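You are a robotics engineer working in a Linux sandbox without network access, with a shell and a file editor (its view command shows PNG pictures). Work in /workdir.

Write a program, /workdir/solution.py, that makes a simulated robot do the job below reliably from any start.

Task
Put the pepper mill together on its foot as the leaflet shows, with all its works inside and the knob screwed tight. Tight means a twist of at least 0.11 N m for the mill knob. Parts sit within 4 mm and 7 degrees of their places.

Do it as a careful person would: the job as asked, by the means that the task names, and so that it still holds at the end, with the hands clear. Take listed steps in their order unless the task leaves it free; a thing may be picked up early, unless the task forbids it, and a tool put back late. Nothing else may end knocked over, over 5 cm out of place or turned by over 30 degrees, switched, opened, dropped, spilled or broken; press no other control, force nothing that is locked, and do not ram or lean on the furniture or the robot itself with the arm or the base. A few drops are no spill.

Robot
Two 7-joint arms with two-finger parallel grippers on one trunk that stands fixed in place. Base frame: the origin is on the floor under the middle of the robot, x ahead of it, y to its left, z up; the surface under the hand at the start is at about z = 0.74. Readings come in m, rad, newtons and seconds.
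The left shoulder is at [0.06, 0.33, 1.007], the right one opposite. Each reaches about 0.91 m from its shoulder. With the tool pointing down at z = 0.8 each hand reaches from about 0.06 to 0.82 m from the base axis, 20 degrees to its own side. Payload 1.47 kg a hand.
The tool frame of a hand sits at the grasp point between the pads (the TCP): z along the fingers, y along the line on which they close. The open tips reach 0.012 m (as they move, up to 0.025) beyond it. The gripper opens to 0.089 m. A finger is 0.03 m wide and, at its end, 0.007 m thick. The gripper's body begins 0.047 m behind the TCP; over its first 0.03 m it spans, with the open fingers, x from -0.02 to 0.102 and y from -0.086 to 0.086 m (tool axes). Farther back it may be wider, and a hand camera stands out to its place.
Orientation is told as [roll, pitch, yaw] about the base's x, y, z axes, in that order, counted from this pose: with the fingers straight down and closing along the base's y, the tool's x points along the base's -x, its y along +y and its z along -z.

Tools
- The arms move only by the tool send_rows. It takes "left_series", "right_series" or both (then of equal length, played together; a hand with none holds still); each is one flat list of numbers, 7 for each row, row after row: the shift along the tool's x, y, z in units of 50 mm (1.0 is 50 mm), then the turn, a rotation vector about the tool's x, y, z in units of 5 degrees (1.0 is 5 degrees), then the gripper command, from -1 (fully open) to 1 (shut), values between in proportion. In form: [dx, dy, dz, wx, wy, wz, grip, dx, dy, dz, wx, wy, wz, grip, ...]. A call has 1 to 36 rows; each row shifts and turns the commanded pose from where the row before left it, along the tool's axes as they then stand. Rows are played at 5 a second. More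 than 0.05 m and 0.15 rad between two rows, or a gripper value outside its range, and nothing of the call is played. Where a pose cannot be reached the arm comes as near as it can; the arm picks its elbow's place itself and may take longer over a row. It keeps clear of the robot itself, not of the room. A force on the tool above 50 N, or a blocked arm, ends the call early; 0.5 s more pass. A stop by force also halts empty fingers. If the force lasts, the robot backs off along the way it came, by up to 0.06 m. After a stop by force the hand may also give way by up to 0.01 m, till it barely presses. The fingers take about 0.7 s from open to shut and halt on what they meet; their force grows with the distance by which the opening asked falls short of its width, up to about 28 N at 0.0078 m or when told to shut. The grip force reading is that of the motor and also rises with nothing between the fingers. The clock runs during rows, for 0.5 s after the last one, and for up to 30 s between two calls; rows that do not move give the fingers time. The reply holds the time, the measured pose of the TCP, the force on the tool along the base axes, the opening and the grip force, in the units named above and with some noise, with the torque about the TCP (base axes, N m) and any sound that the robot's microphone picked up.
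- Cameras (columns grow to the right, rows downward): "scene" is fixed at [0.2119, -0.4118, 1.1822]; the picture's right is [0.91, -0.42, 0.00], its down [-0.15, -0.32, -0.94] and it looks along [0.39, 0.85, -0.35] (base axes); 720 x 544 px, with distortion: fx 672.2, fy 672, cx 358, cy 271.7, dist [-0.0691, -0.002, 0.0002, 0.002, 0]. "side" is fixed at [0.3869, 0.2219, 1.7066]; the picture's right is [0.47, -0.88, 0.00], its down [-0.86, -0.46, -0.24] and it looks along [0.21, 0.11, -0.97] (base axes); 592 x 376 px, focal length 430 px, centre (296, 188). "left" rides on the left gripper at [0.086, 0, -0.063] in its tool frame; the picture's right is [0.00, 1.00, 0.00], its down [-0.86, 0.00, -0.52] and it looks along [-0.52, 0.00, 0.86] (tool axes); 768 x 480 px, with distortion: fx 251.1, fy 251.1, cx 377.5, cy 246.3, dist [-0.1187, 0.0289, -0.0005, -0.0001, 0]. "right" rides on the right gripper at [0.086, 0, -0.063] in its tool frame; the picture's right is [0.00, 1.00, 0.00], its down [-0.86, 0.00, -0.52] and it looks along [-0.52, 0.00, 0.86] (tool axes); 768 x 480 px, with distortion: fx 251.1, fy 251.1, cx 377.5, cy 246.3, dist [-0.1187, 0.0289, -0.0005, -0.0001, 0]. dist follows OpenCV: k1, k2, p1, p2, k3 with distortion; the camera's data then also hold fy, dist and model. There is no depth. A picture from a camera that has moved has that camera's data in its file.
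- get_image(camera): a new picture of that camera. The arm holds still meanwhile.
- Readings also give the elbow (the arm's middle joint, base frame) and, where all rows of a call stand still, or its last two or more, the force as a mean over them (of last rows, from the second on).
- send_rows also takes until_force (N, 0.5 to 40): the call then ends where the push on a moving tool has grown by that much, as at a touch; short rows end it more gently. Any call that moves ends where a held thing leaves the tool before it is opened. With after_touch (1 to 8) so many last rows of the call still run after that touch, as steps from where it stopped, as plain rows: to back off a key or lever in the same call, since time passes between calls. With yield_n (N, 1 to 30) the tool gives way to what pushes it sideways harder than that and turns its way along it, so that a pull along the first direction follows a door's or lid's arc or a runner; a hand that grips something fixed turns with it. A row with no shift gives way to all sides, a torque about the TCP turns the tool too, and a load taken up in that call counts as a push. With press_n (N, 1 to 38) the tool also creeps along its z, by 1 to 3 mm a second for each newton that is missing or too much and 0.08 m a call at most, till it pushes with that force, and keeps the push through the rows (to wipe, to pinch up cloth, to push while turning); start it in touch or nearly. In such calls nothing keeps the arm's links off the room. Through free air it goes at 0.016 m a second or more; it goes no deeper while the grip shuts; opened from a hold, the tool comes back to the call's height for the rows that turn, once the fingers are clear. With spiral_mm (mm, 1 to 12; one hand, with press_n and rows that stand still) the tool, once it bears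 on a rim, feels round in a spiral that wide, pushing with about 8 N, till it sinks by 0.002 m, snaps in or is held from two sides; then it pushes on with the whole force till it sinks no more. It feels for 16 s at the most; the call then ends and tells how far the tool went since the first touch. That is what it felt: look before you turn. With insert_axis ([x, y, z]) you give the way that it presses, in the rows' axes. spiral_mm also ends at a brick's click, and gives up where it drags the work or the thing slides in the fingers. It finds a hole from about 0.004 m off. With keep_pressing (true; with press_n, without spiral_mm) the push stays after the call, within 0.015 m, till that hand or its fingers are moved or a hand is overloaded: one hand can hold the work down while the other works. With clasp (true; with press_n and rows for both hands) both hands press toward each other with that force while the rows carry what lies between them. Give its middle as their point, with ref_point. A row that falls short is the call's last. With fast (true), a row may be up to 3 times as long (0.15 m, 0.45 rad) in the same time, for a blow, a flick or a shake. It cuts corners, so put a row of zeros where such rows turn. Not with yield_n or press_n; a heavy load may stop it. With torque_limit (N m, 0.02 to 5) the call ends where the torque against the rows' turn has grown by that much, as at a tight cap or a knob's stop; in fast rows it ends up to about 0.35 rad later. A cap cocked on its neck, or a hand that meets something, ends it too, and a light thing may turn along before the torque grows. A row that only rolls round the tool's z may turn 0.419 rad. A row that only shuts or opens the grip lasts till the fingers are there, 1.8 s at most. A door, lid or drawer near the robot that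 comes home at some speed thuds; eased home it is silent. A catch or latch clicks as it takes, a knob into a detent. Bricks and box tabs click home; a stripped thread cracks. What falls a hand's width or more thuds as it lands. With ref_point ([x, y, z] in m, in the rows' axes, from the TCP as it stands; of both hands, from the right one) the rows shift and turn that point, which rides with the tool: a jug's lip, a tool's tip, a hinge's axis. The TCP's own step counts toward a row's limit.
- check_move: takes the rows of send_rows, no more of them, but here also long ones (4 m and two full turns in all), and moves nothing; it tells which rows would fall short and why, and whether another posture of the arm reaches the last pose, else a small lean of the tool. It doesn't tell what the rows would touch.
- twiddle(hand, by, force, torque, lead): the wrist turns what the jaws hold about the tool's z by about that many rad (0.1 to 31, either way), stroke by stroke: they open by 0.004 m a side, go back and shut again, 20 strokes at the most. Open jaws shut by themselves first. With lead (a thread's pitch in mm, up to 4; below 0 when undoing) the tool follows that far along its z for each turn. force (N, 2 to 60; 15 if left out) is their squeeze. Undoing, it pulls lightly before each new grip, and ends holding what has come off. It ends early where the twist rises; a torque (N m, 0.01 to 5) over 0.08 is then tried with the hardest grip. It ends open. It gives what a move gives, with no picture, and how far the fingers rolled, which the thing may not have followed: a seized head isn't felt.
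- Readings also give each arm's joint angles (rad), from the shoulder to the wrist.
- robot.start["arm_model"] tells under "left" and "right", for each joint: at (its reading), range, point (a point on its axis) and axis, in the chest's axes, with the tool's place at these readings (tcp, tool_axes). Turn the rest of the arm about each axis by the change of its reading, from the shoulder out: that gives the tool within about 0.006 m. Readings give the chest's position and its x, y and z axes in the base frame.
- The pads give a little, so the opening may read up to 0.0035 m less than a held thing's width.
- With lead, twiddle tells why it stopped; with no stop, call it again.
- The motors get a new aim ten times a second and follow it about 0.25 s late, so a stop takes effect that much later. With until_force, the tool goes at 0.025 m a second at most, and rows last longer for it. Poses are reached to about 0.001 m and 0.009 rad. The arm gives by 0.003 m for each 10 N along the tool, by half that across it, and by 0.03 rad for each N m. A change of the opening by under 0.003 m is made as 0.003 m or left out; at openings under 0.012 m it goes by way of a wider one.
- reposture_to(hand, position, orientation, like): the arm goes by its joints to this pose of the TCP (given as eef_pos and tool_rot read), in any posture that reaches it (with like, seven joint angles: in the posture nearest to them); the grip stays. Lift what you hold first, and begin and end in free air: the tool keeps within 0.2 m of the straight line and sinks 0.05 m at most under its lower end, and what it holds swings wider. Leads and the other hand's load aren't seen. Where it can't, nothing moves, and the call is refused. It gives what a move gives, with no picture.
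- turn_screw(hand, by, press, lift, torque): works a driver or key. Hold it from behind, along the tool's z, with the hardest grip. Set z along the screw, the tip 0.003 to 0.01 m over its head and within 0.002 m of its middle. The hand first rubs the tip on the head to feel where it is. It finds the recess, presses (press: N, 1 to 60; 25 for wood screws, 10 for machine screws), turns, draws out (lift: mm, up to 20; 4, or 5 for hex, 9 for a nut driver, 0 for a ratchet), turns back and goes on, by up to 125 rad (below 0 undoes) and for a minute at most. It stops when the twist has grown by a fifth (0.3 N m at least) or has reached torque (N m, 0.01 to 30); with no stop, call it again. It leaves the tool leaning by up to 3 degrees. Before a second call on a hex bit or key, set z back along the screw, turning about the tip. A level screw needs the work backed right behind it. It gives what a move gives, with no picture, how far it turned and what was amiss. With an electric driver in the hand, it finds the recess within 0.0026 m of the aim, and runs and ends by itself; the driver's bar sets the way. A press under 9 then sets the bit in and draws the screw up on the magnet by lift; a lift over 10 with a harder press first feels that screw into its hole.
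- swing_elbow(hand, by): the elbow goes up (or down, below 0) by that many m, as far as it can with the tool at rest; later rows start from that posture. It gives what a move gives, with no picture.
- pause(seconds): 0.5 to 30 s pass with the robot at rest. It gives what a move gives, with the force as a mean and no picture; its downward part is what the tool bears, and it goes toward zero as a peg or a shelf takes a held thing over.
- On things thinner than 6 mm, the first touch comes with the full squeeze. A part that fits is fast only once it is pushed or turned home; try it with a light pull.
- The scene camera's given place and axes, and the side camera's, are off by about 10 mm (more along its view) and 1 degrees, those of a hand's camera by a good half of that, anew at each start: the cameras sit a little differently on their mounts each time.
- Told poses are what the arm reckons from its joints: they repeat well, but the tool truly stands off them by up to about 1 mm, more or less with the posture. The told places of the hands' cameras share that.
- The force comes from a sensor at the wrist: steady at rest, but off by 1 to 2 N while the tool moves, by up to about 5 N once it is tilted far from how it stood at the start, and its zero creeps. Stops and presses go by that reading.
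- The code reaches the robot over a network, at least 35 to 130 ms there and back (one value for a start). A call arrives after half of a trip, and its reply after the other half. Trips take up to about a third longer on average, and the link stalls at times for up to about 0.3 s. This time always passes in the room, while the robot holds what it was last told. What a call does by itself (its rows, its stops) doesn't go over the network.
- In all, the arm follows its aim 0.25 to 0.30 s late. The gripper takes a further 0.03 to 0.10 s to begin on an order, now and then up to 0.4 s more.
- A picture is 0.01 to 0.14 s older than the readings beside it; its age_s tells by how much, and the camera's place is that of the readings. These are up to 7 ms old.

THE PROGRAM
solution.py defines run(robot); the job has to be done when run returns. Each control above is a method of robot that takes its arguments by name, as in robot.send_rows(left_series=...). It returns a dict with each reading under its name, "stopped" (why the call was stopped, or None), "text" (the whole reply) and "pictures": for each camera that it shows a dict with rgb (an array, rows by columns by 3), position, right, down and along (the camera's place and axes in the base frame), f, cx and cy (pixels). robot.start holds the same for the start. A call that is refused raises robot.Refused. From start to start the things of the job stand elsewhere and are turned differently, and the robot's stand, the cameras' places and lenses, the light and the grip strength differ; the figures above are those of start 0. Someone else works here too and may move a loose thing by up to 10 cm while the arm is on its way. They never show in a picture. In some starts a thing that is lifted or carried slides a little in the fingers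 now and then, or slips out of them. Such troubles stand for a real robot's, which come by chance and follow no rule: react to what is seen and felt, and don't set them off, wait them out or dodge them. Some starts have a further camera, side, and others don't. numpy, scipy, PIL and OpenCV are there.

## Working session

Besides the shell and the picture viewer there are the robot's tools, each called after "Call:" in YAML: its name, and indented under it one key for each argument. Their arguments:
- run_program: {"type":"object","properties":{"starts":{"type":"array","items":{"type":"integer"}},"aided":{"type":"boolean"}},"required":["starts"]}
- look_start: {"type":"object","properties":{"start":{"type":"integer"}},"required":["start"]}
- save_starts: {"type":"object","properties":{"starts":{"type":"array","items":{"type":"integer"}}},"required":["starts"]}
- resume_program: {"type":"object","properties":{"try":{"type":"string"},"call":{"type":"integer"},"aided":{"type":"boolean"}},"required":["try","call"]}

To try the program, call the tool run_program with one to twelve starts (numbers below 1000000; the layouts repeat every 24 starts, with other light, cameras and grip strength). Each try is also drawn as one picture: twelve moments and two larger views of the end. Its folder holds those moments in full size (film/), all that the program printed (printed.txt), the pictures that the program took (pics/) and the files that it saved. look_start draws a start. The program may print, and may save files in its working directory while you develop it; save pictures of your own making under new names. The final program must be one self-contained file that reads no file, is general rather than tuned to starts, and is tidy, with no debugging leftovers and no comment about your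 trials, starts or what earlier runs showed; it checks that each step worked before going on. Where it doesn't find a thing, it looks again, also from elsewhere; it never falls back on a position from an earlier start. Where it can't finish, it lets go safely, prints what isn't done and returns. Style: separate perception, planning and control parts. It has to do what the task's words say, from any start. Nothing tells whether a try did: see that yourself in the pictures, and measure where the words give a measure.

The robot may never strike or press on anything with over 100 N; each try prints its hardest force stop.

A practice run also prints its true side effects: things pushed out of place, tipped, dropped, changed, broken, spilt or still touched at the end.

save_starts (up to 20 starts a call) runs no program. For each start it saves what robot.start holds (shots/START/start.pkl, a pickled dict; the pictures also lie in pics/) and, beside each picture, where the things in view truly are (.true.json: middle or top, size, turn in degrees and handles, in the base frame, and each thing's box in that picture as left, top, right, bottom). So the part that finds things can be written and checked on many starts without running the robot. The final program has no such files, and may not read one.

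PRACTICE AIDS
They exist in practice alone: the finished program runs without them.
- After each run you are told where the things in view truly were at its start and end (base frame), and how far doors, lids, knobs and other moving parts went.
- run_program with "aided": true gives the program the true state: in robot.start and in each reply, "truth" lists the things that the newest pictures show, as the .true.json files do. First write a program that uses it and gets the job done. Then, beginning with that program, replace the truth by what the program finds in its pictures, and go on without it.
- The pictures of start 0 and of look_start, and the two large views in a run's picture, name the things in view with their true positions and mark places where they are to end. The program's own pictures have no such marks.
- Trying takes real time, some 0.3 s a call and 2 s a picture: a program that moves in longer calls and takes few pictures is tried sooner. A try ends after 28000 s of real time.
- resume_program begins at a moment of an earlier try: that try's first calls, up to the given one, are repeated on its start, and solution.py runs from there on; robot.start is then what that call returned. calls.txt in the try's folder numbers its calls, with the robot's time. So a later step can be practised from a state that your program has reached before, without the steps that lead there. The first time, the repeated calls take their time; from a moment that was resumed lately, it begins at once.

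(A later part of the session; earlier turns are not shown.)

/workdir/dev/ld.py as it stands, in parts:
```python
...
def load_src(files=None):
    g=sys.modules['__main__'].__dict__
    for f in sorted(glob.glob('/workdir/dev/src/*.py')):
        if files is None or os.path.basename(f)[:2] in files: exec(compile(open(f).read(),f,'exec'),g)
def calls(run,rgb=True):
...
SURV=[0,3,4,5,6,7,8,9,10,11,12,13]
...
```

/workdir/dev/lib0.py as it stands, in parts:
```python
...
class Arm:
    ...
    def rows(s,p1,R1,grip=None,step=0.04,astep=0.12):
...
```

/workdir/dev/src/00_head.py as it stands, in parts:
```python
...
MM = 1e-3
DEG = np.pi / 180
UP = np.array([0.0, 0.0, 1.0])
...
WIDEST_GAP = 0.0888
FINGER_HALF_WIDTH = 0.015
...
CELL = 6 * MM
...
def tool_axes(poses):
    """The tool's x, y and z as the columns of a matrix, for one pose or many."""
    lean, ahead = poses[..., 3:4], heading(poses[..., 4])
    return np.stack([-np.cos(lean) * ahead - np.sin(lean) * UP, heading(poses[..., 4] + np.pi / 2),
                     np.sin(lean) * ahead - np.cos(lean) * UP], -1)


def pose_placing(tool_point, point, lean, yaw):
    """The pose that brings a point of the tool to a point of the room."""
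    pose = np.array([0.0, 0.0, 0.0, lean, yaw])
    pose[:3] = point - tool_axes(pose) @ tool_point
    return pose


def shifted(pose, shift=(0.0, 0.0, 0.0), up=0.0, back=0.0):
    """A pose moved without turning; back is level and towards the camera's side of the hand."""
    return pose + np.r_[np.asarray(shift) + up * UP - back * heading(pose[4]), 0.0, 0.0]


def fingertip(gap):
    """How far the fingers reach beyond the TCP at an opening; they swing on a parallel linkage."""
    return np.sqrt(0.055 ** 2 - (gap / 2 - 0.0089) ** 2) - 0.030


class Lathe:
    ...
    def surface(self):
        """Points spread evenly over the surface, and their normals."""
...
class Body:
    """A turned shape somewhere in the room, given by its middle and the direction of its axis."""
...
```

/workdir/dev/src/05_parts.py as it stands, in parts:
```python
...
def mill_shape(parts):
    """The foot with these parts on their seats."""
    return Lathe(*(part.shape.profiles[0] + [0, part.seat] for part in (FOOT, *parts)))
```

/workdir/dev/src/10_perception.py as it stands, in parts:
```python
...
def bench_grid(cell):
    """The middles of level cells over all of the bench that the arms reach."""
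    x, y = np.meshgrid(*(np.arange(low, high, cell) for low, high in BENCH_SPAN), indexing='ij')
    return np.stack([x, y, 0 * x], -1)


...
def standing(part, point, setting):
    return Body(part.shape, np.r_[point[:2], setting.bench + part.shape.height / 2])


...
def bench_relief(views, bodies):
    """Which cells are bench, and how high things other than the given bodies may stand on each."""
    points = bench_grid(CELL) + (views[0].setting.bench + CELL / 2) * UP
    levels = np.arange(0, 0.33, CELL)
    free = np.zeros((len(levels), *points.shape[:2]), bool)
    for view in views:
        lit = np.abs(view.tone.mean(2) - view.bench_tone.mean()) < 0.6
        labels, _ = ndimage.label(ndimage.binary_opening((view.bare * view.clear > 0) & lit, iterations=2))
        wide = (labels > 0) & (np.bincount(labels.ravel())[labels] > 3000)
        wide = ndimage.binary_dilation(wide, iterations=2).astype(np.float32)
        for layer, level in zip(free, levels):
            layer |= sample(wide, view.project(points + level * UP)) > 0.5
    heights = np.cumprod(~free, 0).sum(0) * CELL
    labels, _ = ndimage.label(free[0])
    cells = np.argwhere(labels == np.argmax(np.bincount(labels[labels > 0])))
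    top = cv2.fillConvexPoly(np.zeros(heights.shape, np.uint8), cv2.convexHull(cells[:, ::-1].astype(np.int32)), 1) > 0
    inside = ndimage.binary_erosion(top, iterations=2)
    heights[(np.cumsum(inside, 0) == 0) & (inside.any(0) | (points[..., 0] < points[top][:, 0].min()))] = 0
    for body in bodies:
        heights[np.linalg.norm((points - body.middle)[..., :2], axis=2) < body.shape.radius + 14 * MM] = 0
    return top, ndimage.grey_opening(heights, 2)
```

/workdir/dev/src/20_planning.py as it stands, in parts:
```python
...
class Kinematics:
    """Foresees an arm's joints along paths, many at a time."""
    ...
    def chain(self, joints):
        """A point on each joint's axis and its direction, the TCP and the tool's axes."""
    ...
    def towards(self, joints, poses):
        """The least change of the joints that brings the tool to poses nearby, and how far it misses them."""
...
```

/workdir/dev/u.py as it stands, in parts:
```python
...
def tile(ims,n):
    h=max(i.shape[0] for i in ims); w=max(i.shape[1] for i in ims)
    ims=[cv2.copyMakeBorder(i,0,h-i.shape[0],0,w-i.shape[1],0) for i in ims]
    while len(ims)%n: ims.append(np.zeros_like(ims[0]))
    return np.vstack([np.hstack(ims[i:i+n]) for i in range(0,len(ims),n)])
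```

View /tmp/o.png

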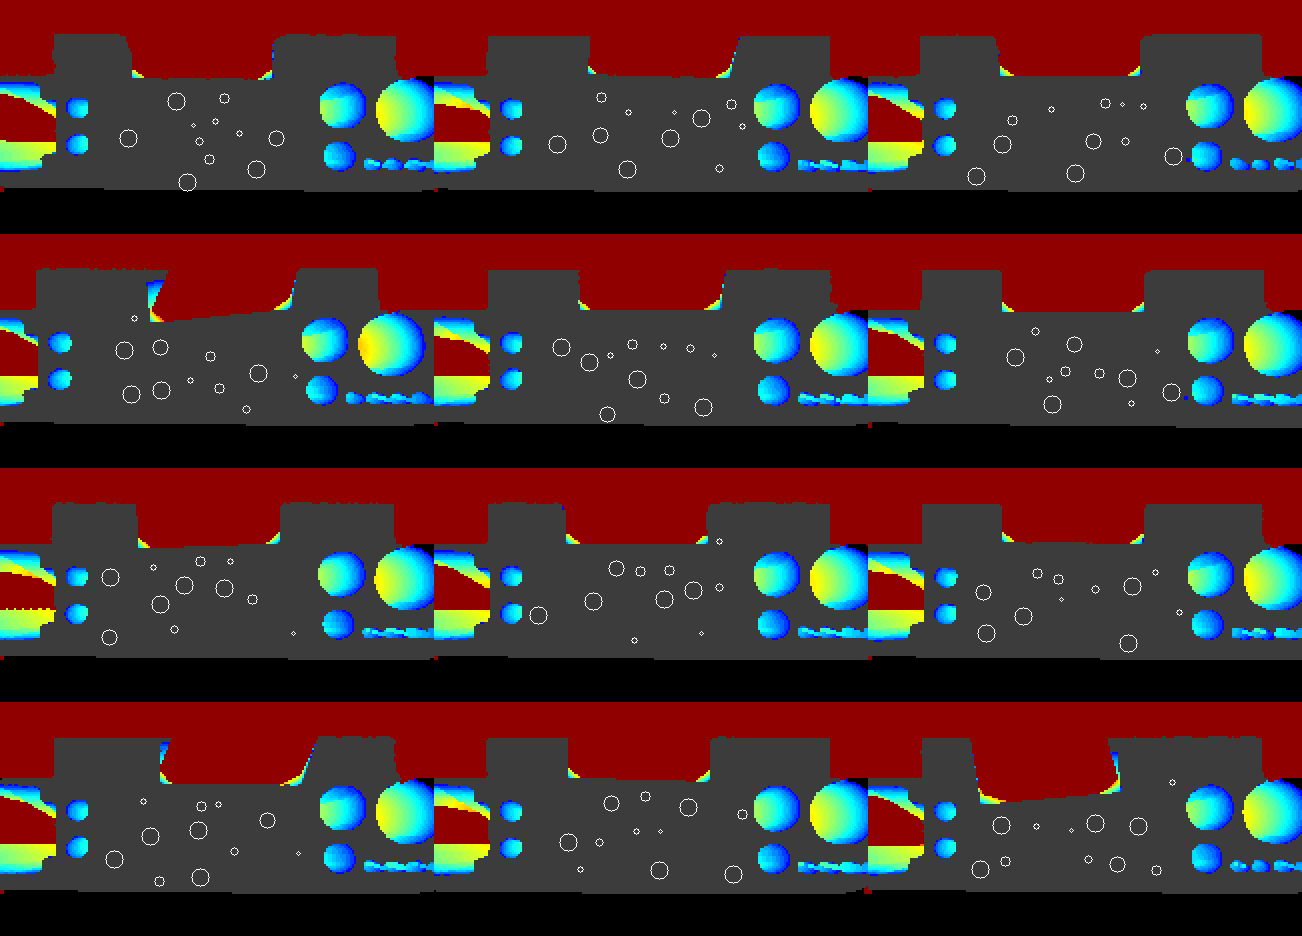

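```bash
cd /workdir; sed -i 's/inside = ndimage.binary_erosion(top, iterations=2)/inside = ndimage.binary_erosion(top, iterations=2, border_value=1)/' dev/src/10_perception.py
cat >> dev/src/20_planning.py <<'EOF'
    def follow(self, joints, paths):
        """For each pose of each path: the joints, how far they are from any limit, and spheres that cover the arm."""
        joints, track, misses = np.broadcast_to(joints, (len(paths), 7)), [], []
        for poses in paths.transpose(1, 0, 2):
            joints, miss = self.towards(joints, poses)
            track.append(joints)
            misses.append(miss)
        track, misses = np.stack(track, 1), np.stack(misses, 1)
        to_limit = np.minimum(track - self.limits[:, 0], self.limits[:, 1] - track).min(2) - 0.05
        ease = np.min([to_limit, track[..., 3] - 0.55, np.abs(track[..., 5]) - 0.25, 1 - misses / 0.002], 0)
        points, directions, _, _ = self.chain(track.reshape(-1, 7))
        elbow, wrist, forearm, across = points[:, 3], points[:, 5], directions[:, 4], directions[:, 5]
        forearm = forearm * np.sign((forearm * (wrist - elbow)).sum(1, keepdims=True))
        covers = [(elbow, 0.08), (wrist, 0.058), (points[:, 6], 0.05), ((wrist + points[:, 6]) / 2, 0.055)]
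        covers += [(wrist - back * forearm - side * across, radius) for back, side, radius in FOREARM]
        spheres = np.stack([np.c_[centre, np.full(len(centre), radius)] for centre, radius in covers], 1)
        return track, ease, spheres.reshape(*paths.shape[:2], -1, 4)

    def postures(self, pose):
        """Unlike sets of joint angles that all reach a pose."""
        joints = np.random.default_rng(0).uniform(*(0.9 * self.limits.T), (150, 7))
        for _ in range(12):
            joints, miss = self.towards(joints, np.tile(pose, (len(joints), 1)))
        found = []
        for posture in joints[(miss < 0.001) & (self.chain(joints)[0][:, 3, 2] > self.shoulder[2] + 0.05)]:
            if all(np.abs(posture - other).max() > 0.3 for other in found):
                found.append(posture)
        return np.array(found).reshape(-1, 7)

    def within_reach(self, poses):
        """Poses drawn level towards the shoulder where the wrist would be too far from it."""
        wrist = poses[:, :3] - 0.247 * tool_axes(poses)[:, :, 2] - self.shoulder
        far, most = np.hypot(*wrist[:, :2].T), np.sqrt(np.maximum(0.7 ** 2 - wrist[:, 2] ** 2, 0))
        return poses - np.c_[wrist[:, :2] * np.maximum(1 - most / far, 0)[:, None], np.zeros((len(poses), 3))]

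    def bearing(self, point):
        return np.arctan2(*(point - self.shoulder)[1::-1])

    def yaws(self, point):
        """The yaws that the wrist allows over a point."""
        return self.bearing(point) - np.arange(5, 360, 10) * DEG


FOREARM = ((0.27, 0, 0.068), (0.21, 0, 0.066), (0.15, 0, 0.058), (0.10, 0.025, 0.058), (0.05, 0.04, 0.058),
           (0, 0.04, 0.058))


def hand_spheres(gap, held=None):
    """Spheres (x, y, z, radius) in the tool's frame that cover the hand, and those of its fingers and load."""
    hand = [(0, y, -70, 24) for y in (-28, 0, 28)] + [(0, y, z, 38) for y in (-14, 14) for z in (-110, -140)]
    hand += [(0, 0, -180, 46), (0, 0, -220, 46), (-36, 0, -99, 26), (50, 0, -110, 9), (68, 0, -99, 9)]
    hand += [(92, y, -81, 18) for y in (-8, 8)]
    inner, tip, fingers = gap / 2 / MM, fingertip(gap) / MM, []
    for side in (-1, 1):
        hand += [(0, side * (inner + 22), -62, 20), (0, side * (inner + 10), -38, 17)]
        fingers += [(x, side * (inner + 3.5), tip - 4, 4.5) for x in (-11, -4, 4, 11)]
        fingers += [(x, side * (inner + 6), tip - z, 7) for x in (-9, 0, 9) for z in (15, 27, 39)]
    fingers = np.array(fingers) * MM
    if held:
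        points = held.shape.surface[0][::12] @ held.axes.T + held.base
        fingers = np.vstack([fingers, np.c_[points, np.full(len(points), 3 * MM)]])
    return np.array(hand) * MM, fingers


def carried(spheres, poses):
    centres = spheres[:, :3] @ np.swapaxes(tool_axes(poses), -1, -2) + poses[..., None, :3]
    return np.concatenate([centres, np.broadcast_to(spheres[:, 3:], (*centres.shape[:-1], 1))], -1)


def posts(body):
    """Upright cylinders (radius, height), standing on the bench, that cover a body."""
    if abs(body.axis[2]) < 0.9:
        return [(np.hypot(body.shape.radius, body.shape.height / 2), 2 * body.shape.radius)]
    corners = body.shape.start
    return [corners[(corners[:, 0] > low) & (corners[:, 0] <= high)].max(0)
            for low, high in ((0, 4 * MM), (4 * MM, 18 * MM), (18 * MM, 1))
            if ((corners[:, 0] > low) & (corners[:, 0] <= high)).any()]


class Room:
    """The distance to the nearest thing on the bench, for every place over it."""

    def __init__(self, bench, top, heights):
        self.bench, self.top = bench, top
        self.cells, self.levels = bench_grid(CELL), np.arange(0, 0.45, CELL)
        self.fixed = ndimage.distance_transform_edt(self.levels >= heights[..., None]).astype(np.float32) * CELL

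    def field(self, bodies):
        distance = self.fixed.copy()
        for body in bodies:
            level = np.linalg.norm((self.cells - body.middle)[..., :2], axis=2)
            near = level < 0.16
            for radius, height in posts(body):
                distance[near] = np.minimum(distance[near], np.hypot(np.maximum(level[near] - radius, 0)[:, None],
                                                                     np.maximum(self.levels - height, 0)))
        return distance

    def gaps(self, field, spheres):
        index = (spheres[..., :3] - self.cells[0, 0] - self.bench * UP) / CELL
        return ndimage.map_coordinates(field, np.moveaxis(index, -1, 0), order=1, mode='nearest') - spheres[..., 3]

    def clearance(self, field, spheres, fingers=None):
        """The least gap to any thing; all but the fingers also keep off the bench itself."""
        over_bench = spheres[..., 2] - spheres[..., 3] - self.bench
        least = np.minimum(self.gaps(field, spheres), over_bench + np.clip(over_bench, 0, 0.01)).min(-1)
        return least if fingers is None else np.minimum(least, self.gaps(field, fingers).min(-1))

    def spots(self, bodies, margin):
        """Places on the bench that are at least a margin from its edges and from all things."""
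        to_edge = ndimage.distance_transform_edt(self.top) * CELL
        free = np.minimum(self.field(bodies)[..., 0], to_edge) >= margin
        return self.cells[::3, ::3][free[::3, ::3]] + self.bench * UP


def dense(waypoints, step=0.02):
    """Poses along straight lines, close enough together to be played as rows."""
    poses = [waypoints[0][None]]
    for start, goal in zip(waypoints, waypoints[1:]):
        way = goal - start
        count = int(np.ceil(max(np.linalg.norm(way[:3]), 0.2 * np.hypot(*way[3:])) / step - 1e-9))
        poses.append(np.linspace(start, goal, count + 1)[1:])
    return np.vstack(poses)


def padded(paths):
    length = max(map(len, paths))
    return np.array([np.vstack([path, np.tile(path[-1], (length - len(path), 1))]) for path in paths])


@dataclass
class Goal:
    """Poses to pass at the end of a route, close to the work, and what it costs to choose them."""
    poses: list
    cost: float = 0.0
    detail: object = None


@dataclass
class Plan:
    goal: Goal
    route: np.ndarray
    posture: np.ndarray
    cost: float


class Planner:
    """Chooses among goals, and finds a way there on which arm, hand and load touch nothing."""

    def __init__(self, kinematics, room):
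        self.kinematics, self.room = kinematics, room

    def routes(self, start, end):
        yield dense([start, end])
        for height in self.room.bench + np.array([0.07, 0.13, 0.24]):
            up, over = (np.r_[pose[:2], max(pose[2], height), pose[3:]] for pose in (start, end))
            route = dense([start, up, over, end])
            route = np.vstack([route[:1], self.kinematics.within_reach(route[1:-1]), route[-1:]])
            yield route if np.abs(np.diff(route, axis=0)).max(initial=0) < 0.1 else dense(route)

    def open_goals(self, goals, field, hand, fingers):
        """The goals at which the hand alone is clear and not far out of reach."""
        poses = padded([dense(goal.poses) for goal in goals])
        clearance = self.room.clearance(field, carried(hand, poses), carried(fingers, poses)).min(1)
        flat = poses.reshape(-1, 5)
        excess = np.abs(self.kinematics.within_reach(flat) - flat).reshape(len(goals), -1).max(1)
        return [goal for goal, free in zip(goals, (clearance > LEAST_CLEARANCE) & (excess < 0.03)) if free]

    def plan(self, pose, postures, goals, bodies, work, gap, held=None):
        """The best plan from a pose in any of the postures, or None.

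        The route keeps clear of the bodies and of the work; the goal's own poses only of the bodies.
        """
        near_field, far_field = self.room.field(bodies), self.room.field([*bodies, *work])
        hand, fingers = hand_spheres(gap, held)
        options = [(goal, route, posture) for goal in self.open_goals(goals, near_field, hand, fingers)
                   for route in self.routes(pose, goal.poses[0]) for posture in postures]
        plans = []
        for first in range(0, len(options), 200):
            goals, routes, starts = zip(*options[first:first + 200])
            approach, close = padded(routes), padded([dense(goal.poses) for goal in goals])
            paths, split = np.concatenate([approach, close], 1), approach.shape[1]
            track, ease, arm = self.kinematics.follow(np.array(starts), paths)
            spheres, tips = np.concatenate([arm, carried(hand, paths)], 2), carried(fingers, paths)
            on_way = self.room.clearance(far_field, spheres[:, :split], tips[:, :split])
            at_work = self.room.clearance(near_field, spheres[:, split:], tips[:, split:]).min(1)
            leaving = np.maximum(1 - np.arange(paths.shape[1]) / 4, 0)
            on_way = (on_way + np.maximum(0.02 - on_way[:, :1], 0) * leaving[:split]).min(1)
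            ease = (ease + np.maximum(0.1 - ease[:, :1], 0) * leaving).min(1)
            elbow_low = np.maximum(self.kinematics.shoulder[2] + 0.15 - arm[:, -1, 0, 2], 0)
            costs = (np.maximum(1 - on_way / 0.03, 0) ** 2 * 4 + np.maximum(1 - at_work / 0.025, 0) ** 2 * 4
                     + np.maximum(1 - ease / 0.3, 0) ** 2 * 3 + elbow_low * 5)
            for index in np.flatnonzero((np.minimum(on_way, at_work) > LEAST_CLEARANCE) & (ease > 0)):
                cost = costs[index] + goals[index].cost + 0.01 * len(routes[index])
                plans.append(Plan(goals[index], routes[index][1:], starts[index], cost))
        return min(plans, key=lambda plan: plan.cost, default=None)


LEAST_CLEARANCE = 4 * MM


def grasp_pose(part, body, lean, yaw):
    """The pose at which the fingers' lowest edge stands on the part's axis, at the part's grip height."""
    inward = min(FINGER_HALF_WIDTH, FINGER_HALF_WIDTH - 2 * (0.01 - part.grip_width) * (part is FOOT))
    pinch = np.array([np.sign(lean) * inward, 0, fingertip(part.grip_width)])
    return pose_placing(pinch, body.base + part.grip_height * UP, lean, yaw)


def grasp_goals(kinematics, part, body, leans):
    goals = []
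    for (rank, lean), yaw in itertools.product(enumerate(leans), kinematics.yaws(body.middle)):
        grasp = grasp_pose(part, body, lean, yaw)
        goals.append(Goal([shifted(grasp, up=body.shape.height - part.grip_height + 0.045), grasp], 0.4 * rank))
    return goals


def upright_pose(held, base, yaw):
    """The pose at which a held body stands upright with its underside at a place."""
    return pose_placing(held.base, base, np.arctan2(-held.axis[0], -held.axis[2]), yaw)


def threading_goals(kinematics, part, held, foot_base):
    goals = []
    for yaw in kinematics.yaws(foot_base):
        over = upright_pose(held, foot_base + (SHAFT_TOP + 0.025) * UP, yaw)
        seated = upright_pose(held, foot_base + part.seat * UP, yaw)
        goals.append(Goal([shifted(over, back=0.025 * np.sin(over[3])), over, seated, withdrawn(seated)]))
    return goals


def withdrawn(pose):
    """Where the open hand goes from a part that it has set on the shaft."""
    return shifted(pose, up=0.07) if abs(pose[3]) < 15 * DEG else shifted(pose, up=0.02, back=0.06)


def setting_down_goals(kinematics, held, spots):
    return [Goal([shifted(pose, up=0.03), pose, shifted(pose, up=0.06)], 0.05 * rank, spot)
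            for rank, spot in enumerate(spots)
            for pose in (upright_pose(held, spot, yaw) for yaw in kinematics.yaws(spot)[1::3])]


def holding_goals(kinematics, foot_base):
    """Poses in which the other hand takes the foot from the side, nearly level and with its camera on top."""
    goals = []
    for yaw in kinematics.bearing(foot_base) - np.pi + np.arange(-50, 51, 10) * DEG:
        hold = pose_placing(np.array([0, 0, 0.008]), foot_base + 0.024 * UP, -80 * DEG, yaw)
        goals.append(Goal([shifted(hold, back=-0.09, up=0.03), shifted(hold, back=-0.05), hold]))
    return goals


def mill_site(worker, holder, pose, joints, foot, loose):
    """Where the mill should stand so that both hands reach it and it is in the way of no grasp."""
    room = worker.room
    sites = np.vstack([foot.base, room.spots(loose.values(), 0.06)])
    from_worker, from_holder = (np.hypot(*(sites - planner.kinematics.shoulder)[:, :2].T) for planner in (worker, holder))
    cost = 40 * (np.maximum(np.abs(from_worker - 0.56) - 0.08, 0) + np.maximum(np.abs(from_holder - 0.69) - 0.12, 0))
    cost += 0.5 * (np.arange(len(sites)) > 0) + np.linalg.norm(sites - foot.base, axis=1)
    for index, site in enumerate(sites):
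        if cost[index] < 3:
            cost[index] += 6 / (1 + len(holder.open_goals(holding_goals(holder.kinematics, site), room.fixed,
                                                          *hand_spheres(WIDEST_GAP)))) ** 2
    left = list(loose)
    for part in loose:
        left.remove(part)
        field, (hand, fingers) = room.field(loose[other] for other in left), hand_spheres(part.grip_width + JAW_ROOM)
        goals = worker.open_goals(grasp_goals(worker.kinematics, part, loose[part], {*part.leans, SLANT}), field, hand, fingers)
        if not goals:
            continue
        paths = padded([np.vstack([worker.kinematics.within_reach(dense([pose, goal.poses[0]])), goal.poses])
                        for goal in goals])
        _, ease, arm = worker.kinematics.follow(joints, paths)
        spheres = np.concatenate([arm[:, -1], carried(hand, paths[:, -1])], 1)
        spheres = spheres[(ease[:, -1] > 0.05) & (room.clearance(field, spheres) > LEAST_CLEARANCE)]
        level = np.linalg.norm(spheres[None, :, :, :2] - sites[:, None, None, :2], axis=3) - FOOT.shape.radius
        gaps = np.hypot(np.maximum(level, 0), np.maximum(spheres[..., 2] - room.bench - SHAFT_TOP, 0)) - spheres[..., 3]
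        cost += 4 / (1 + np.clip(gaps.min(2) / 0.03, 0, 1).sum(1)) ** 2
    order = np.argsort(cost)
    return None if order[0] == 0 else sites[order[order > 0][:6]]


JAW_ROOM = 16 * MM

EOF
cat > dev/plansim.py <<'EOF'
import sys; sys.path.insert(0,'/workdir/dev')
from ld import *
load_src(['00','05','10','20'])
W=pickle.load(open('/workdir/dev/world13.pkl','rb'))
def sim(s):
    bench,top,H,mid=W[s]; C=calls(f'013_start{s}',False); room=Room(bench,top,H)
    L,R=(Planner(Kinematics(C[0][2],a),room) for a in('left','right')); K=L.kinematics
    last=[r for n,kw,r in C if 'left_series' in kw][-1]; q=np.array(last['left_joint angles']); pose=np.array([0.62,0.18,1.0,15*DEG,-270*DEG])
    B={p:Body(p.shape,mid[p.name]) for p in PARTS}; foot=B.pop(FOOT); t=time.time()
    sites=mill_site(L,R,pose,q,foot,B); out=[f'{s} foot {foot.base[:2]} -> {None if sites is None else sites[0][:2]} {time.time()-t:.1f}s']
    def go(path):
        nonlocal q,pose
        tr,_,_=K.follow(q,np.array(path)[None]); q=tr[0,-1]; pose=np.array(path[-1])
    def pick(p,b,others,leans):
        pl=L.plan(pose,[q],grasp_goals(K,p,b,leans),others,[b],p.grip_width+JAW_ROOM)
        if pl is None: return None,None
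        g=pl.goal.poses[-1]; go(np.vstack([pl.route,dense(pl.goal.poses)])); A=tool_axes(g)
        go(dense([g,shifted(g,up=0.03)])); return pl,Body(p.shape,(b.middle-g[:3])@A,b.axis@A)
    def d(pl): return 'NONE' if pl is None else '%.1f/%d'%(pl.cost,np.degrees(pl.goal.poses[0][4]-K.bearing(pl.goal.poses[0][:3])))
    if sites is not None:
        pl,h=pick(FOOT,foot,list(B.values()),FOOT.leans)
        p2=pl and L.plan(pose,[q],setting_down_goals(K,h,sites),list(B.values()),[],FOOT.grip_width,h); out.append(f'foot {d(pl)} {d(p2)}')
        if p2: go(np.vstack([p2.route,dense(p2.goal.poses)])); foot=standing(FOOT,p2.goal.detail,type('S',(),{'bench':bench}))
    done=[]
    for p in (*STACK,KNOB):
        b=B.pop(p); sh=mill_shape(done); mill=Body(sh,foot.base+UP*sh.height/2)
        pl,h=pick(p,b,[mill,*B.values()],p.leans)
        p2=pl and L.plan(pose,[q],threading_goals(K,p,h,foot.base),list(B.values()),[mill],p.grip_width,h)
        if p2: go(np.vstack([p2.route,dense(p2.goal.poses)]))
        out.append(f'{p.name.split()[-1]} {d(pl)} {d(p2)}'); done.append(p)
    st=np.array([0.53,-0.45,1.0,-80*DEG,-195*DEG]); ps=R.kinematics.postures(st)
    pl=R.plan(st,ps,holding_goals(R.kinematics,foot.base),[],[mill],WIDEST_GAP)
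    out.append(f'hold n{len(ps)} '+('NONE' if pl is None else f'{pl.cost:.1f} {pl.posture} {np.degrees(pl.goal.poses[0][4]):.0f}')+' %.0fs'%(time.time()-t))
    print(' | '.join(out),flush=True)
for s in (map(int,sys.argv[1:]) if sys.argv[1:] else SURV): sim(s)
EOF
python3 dev/plansim.py 0 3 4 5
```

```text
0 foot [0.51 0.34] -> [0.55 0.39] 0.9s | foot 0.1/-224 0.1/-224 | burr 0.6/-304 0.5/-252 | spring 0.2/-304 0.4/-282 | guide 0.1/-314 0.4/-313 | band 1.4/-314 0.5/-263 | barrel 0.1/-254 0.5/-323 | collar 0.4/-314 0.5/-303 | disc 0.2/-245 0.4/-245 | head 0.2/-205 0.3/-195 | spacer 0.3/-125 0.5/-145 | knob 0.2/-155 0.5/-145 | hold n16 NONE 7s
3 foot [0.62 0.53] -> [0.55 0.41] 0.8s | foot 0.2/-263 0.1/-224 | burr 0.7/-324 0.5/-323 | spring 2.6/-55 0.6/-87 | guide NONE NONE | band 0.6/-284 0.4/-313 | barrel 0.5/-314 0.5/-313 | collar 1.0/-264 0.4/-262 | disc 0.3/-65 0.6/-65 | head 0.2/-55 0.3/-115 | spacer 1.2/-55 0.7/-55 | knob 0.4/-55 0.5/-55 | hold n19 NONE 7s
4 foot [0.62 0.5 ] -> [0.55 0.39] 0.9s | foot 0.2/-244 0.1/-224 | burr 0.3/-294 0.5/-233 | spring 0.3/-314 0.4/-292 | guide 0.5/-294 0.5/-313 | band 0.1/-284 0.4/-303 | barrel 0.2/-294 0.6/-233 | collar 0.1/-284 0.5/-303 | disc 0.1/-215 0.5/-245 | head 0.1/-305 0.3/-285 | spacer 1.0/-334 0.4/-272 | knob 0.4/-115 0.5/-145 | hold n17 NONE 8s
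5 foot [0.58 0.42] -> [0.55 0.39] 0.8s | foot 0.1/-234 0.0/-224 | burr 0.3/-274 0.5/-252 | spring 1.1/-354 0.4/-282 | guide 0.1/-314 0.5/-303 | band 0.5/-334 0.5/-303 | barrel 0.1/-294 0.5/-313 | collar 0.4/-304 0.5/-313 | disc 0.1/-255 0.5/-245 | head 0.2/-245 0.3/-245 | spacer 0.7/-264 0.4/-272 | knob NONE NONE | hold n17 NONE 7s
```

```bash
cd /workdir; cat > /tmp/a.py <<'EOF'
import sys; sys.path.insert(0,'/workdir/dev')
from ld import *
load_src(['00','05','10','20'])
W=pickle.load(open('/workdir/dev/world13.pkl','rb'))
s=0; bench,top,H,mid=W[s]; C=calls(f'013_start{s}',False); room=Room(bench,top,H); R=Planner(Kinematics(C[0][2],'right'),room); K=R.kinematics
hand,fing=hand_spheres(WIDEST_GAP)
for site in ([0.533,0.23],[0.55,0.33],[0.6,0.1],[0.62,0.25]):
    b=np.r_[site,bench]; G=holding_goals(K,b); print(site,np.linalg.norm((b-K.shoulder)[:2]).round(2),len(R.open_goals(G,room.fixed,hand,fing)))
    for g in G[1::2]:
        p=g.poses[-1]; ps=K.postures(p)
        if len(ps)==0: print('  none',np.degrees(p[4]).round()); continue
        tr,e,arm=K.follow(ps,np.tile(p,(len(ps),2,1))); c=room.clearance(room.fixed,arm[:,-1]); k=np.argmax(np.minimum(e[:,-1],c*10))
        print('  yaw',np.degrees(p[4]).round(),len(ps),'hand %.3f'%room.clearance(room.fixed,carried(hand,p)),'ease %.2f clr %.3f'%(e[k,-1],c[k]),ps[k])
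EOF
python3 /tmp/a.py
```

```text
[0.533, 0.23] 0.73 0
  yaw -170.0 3 hand -0.019 ease 0.32 clr 0.003 [ 1.45  1.13 -0.5   1.47 -1.72  0.78  2.68]
  yaw -150.0 6 hand -0.019 ease 0.08 clr 0.003 [ 0.27  1.23  0.83  1.74 -2.93  1.2   2.31]
  yaw -130.0 3 hand -0.019 ease 0.08 clr 0.003 [ 1.67  1.28 -0.9   1.71 -2.93  0.81 -2.37]
  yaw -110.0 5 hand -0.019 ease 0.11 clr 0.003 [ 1.42  1.18 -0.78  1.74  2.89  1.19 -2.36]
  yaw -90.0 3 hand -0.019 ease 0.03 clr 0.003 [-2.97 -1.21 -2.46  1.46  1.58  0.66 -2.69]
[0.55, 0.33] 0.82 0
  none -167.0
  yaw -147.0 1 hand -0.019 ease -0.05 clr 0.003 [-2.18 -1.2  -3.05  1.17 -2.51  0.75  2.63]
  none -127.0
  yaw -107.0 2 hand -0.019 ease 0.38 clr 0.003 [ 1.05  1.23 -0.32  1.19  2.62  0.83 -2.51]
  none -87.0
[0.6, 0.1] 0.69 0
  yaw -181.0 4 hand -0.019 ease 0.36 clr 0.003 [ 0.79  0.95  0.17  1.7  -2.13  1.22  2.64]
  yaw -161.0 4 hand -0.019 ease 0.08 clr 0.003 [ 0.03  1.14  0.82  1.93 -2.92  1.3   2.37]
  yaw -141.0 4 hand -0.019 ease 0.08 clr 0.003 [-0.17  1.17  0.86  1.91  2.93  0.92  2.43]
  yaw -121.0 8 hand -0.019 ease 0.14 clr 0.003 [ 0.62  0.85 -0.09  1.88  2.6   1.06 -2.87]
  yaw -101.0 7 hand -0.031 ease 0.25 clr -0.024 [ 0.15  0.98  0.33  1.67  1.88  0.94 -2.76]
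[0.62, 0.25] 0.81 0
  none -174.0
  yaw -154.0 3 hand -0.019 ease 0.33 clr 0.003 [ 0.83  1.15  0.1   1.28 -2.53  0.8   2.67]
  yaw -134.0 3 hand -0.019 ease -0.03 clr 0.003 [-2.69 -1.19 -2.66  1.31  3.03  0.66  2.76]
  yaw -114.0 5 hand -0.019 ease 0.28 clr 0.003 [ 0.7   1.15  0.01  1.27  2.49  0.76 -2.73]
  none -94.0
```

```bash
cd /workdir; grep -n -i -E "right|80" runs/011_start2/solution.py | tail -20 | cut -c1-220; cut -c1-260 runs/011_start2/out.txt | head -20; python3 - <<'EOF'
import cv2,glob,numpy as np
fs=sorted(glob.glob('/workdir/runs/009_start1/pics/*scene.png')); print(fs)
a=cv2.imread('/workdir/runs/011_start2/pics/074_scene.png'); b=cv2.imread(fs[-1])
cv2.imwrite('/tmp/o.png',np.clip(255*(np.hstack([a,b])/255.)**0.6,0,255).astype(np.uint8))
EOF
```

```text
48:    o='right' if side=='left' else 'left'
88:    L=Arm(robot,'left'); Rr=Arm(robot,'right')
97:    for x,y,z,lean,yaw in [(0.66,0.50,1.0,0,-30),(0.66,0.28,1.0,0,-45),(0.64,0.05,1.0,0,-60),(0.62,0.05,1.0,-20,-150),(0.62,0.28,1.0,-20,-180),(0.6,0.5,1.0,-20,-180),(0.55,0.35,1.0,0,-250),(0.55,0.3,1.0,0,-150),(0.55,
still [-0.3  0.7  0.7] [-0.5  0.6 -0.4] [ 0.   0.  -0.4] [-0.1  0.  -0.3]
still [ 0.2  1.4 -0.3] [ 0.6  0.2 -0.4] [ 0.7  0.3 -0.4] [ 0.7  0.3 -0.4]
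still [-0.4  0.6  0.4] [-1.   0.1  0.2] [-1.   0.1  0.2] [-1.   0.1  0.2]
still [0.3 0.3 0.6] [0.4 0.2 0.3] [0.4 0.2 0.4] [0.4 0.1 0.4]
still [ 0.5 -0.8 -1.8] [ 0.9 -0.3 -1.5] [ 0.9 -0.3 -1.5] [ 0.9 -0.3 -1.5]
still [-0.2 -0.5 -0.3] [-0.8 -0.1 -0.4] [-0.7 -0.1 -0.4] [-0.7 -0.1 -0.4]
still [ 0.6  0.  -1. ] [ 0.6  0.3 -0.5] [ 0.7  0.3 -0.1] [ 0.7  0.3 -0.1]
still [ 0.   0.1 -0.7] [ 0.1  0.1 -1. ] [ 0.1  0.1 -1. ] [ 0.1  0.1 -1. ]
still [-0.1  0.4  0.4] [0.1 0.2 0.5] [0.1 0.2 0.5] [0.1 0.2 0.5]
settle [ 0.7  0.2 -0.3] [-0.2  0.   0.5] [ 0.1  0.  -0.3]
t: 65.4 | left_eef_pos: [0.6813, 0.3801, 0.9079] | left_tool_rot: [0.002, -0.665, -0.871] | left_mean force: [-0.02, 0.05, 0.13] | left_wrist_torque: [-0.01, 0.01, -0.02] | left_finger_gap: 0.0055
t: 68.1 | left_eef_pos: [0.6813, 0.3801, 0.9387] | left_tool_rot: [0.004, -0.665, -0.88] | left_mean force: [0.06, 0.13, -1.26] | left_wrist_torque: [-0.02, -0.01, -0.02] | left_finger_gap: 0.0055
t: 74.4 | left_eef_pos: [0.5378, 0.3029, 0.9079] | left_tool_rot: [0.007, -0.66, -0.879] | left_wrist_torque: [-0.01, -0.01, -0.01] | left_finger_gap: 0.0055 | stopped in row 9 (left hand): the force on the tool changed by as much as was asked; the commanded p
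([0.541, 0.301, 0.827], 161.0, 0)
settle [ 0.4  0.9 -0.5] [ 0.5 -0.4  1.1] [-0.4  0.5 -1.4]
t: 88.0 | left_eef_pos: [0.661, 0.1018, 0.7693] | left_tool_rot: [0.004, -0.664, -1.657] | left_mean force: [0.43, -0.11, 0.4] | left_wrist_torque: [0.06, 0.05, -0.06] | left_finger_gap: 0.0307
settle [ 0.4 -0.1  0.2] [-0.4  0.4  0.2]
0 z 0.9121 True [0.2, 0.3, 0.1] ([0.541, 0.301, 0.827], 161.0, 0) ([0.541, 0.3, 0.918], -27.0, 0)
settle [ 0.5  0.  -0.2] [-0.8  0.3 -0.3]
1.5 z 0.9122 True [0.3, 0.4, 0.5] ([0.541, 0.301, 0.828], 161.0, 0) ([0.541, 0.3, 0.918], -27.0, 0)
['/workdir/runs/009_start1/pics/303_scene.png', '/workdir/runs/009_start1/pics/305_scene.png', '/workdir/runs/009_start1/pics/309_scene.png', '/workdir/runs/009_start1/pics/310_scene.png', '/workdir/runs/009_start1/pics/312_scene.png', '/workdir/runs/009_start1/pics/313_scene.png', '/workdir/runs/009_start1/pics/315_scene.png', '/workdir/runs/009_start1/pics/316_scene.png', '/workdir/runs/009_start1/pics/318_scene.png', '/workdir/runs/009_start1/pics/319_scene.png', '/workdir/runs/009_start1/pics/321_scene.png', '/workdir/runs/009_start1/pics/322_scene.png', '/workdir/runs/009_start1/pics/324_scene.png', '/workdir/runs/009_start1/pics/325_scene.png']
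```

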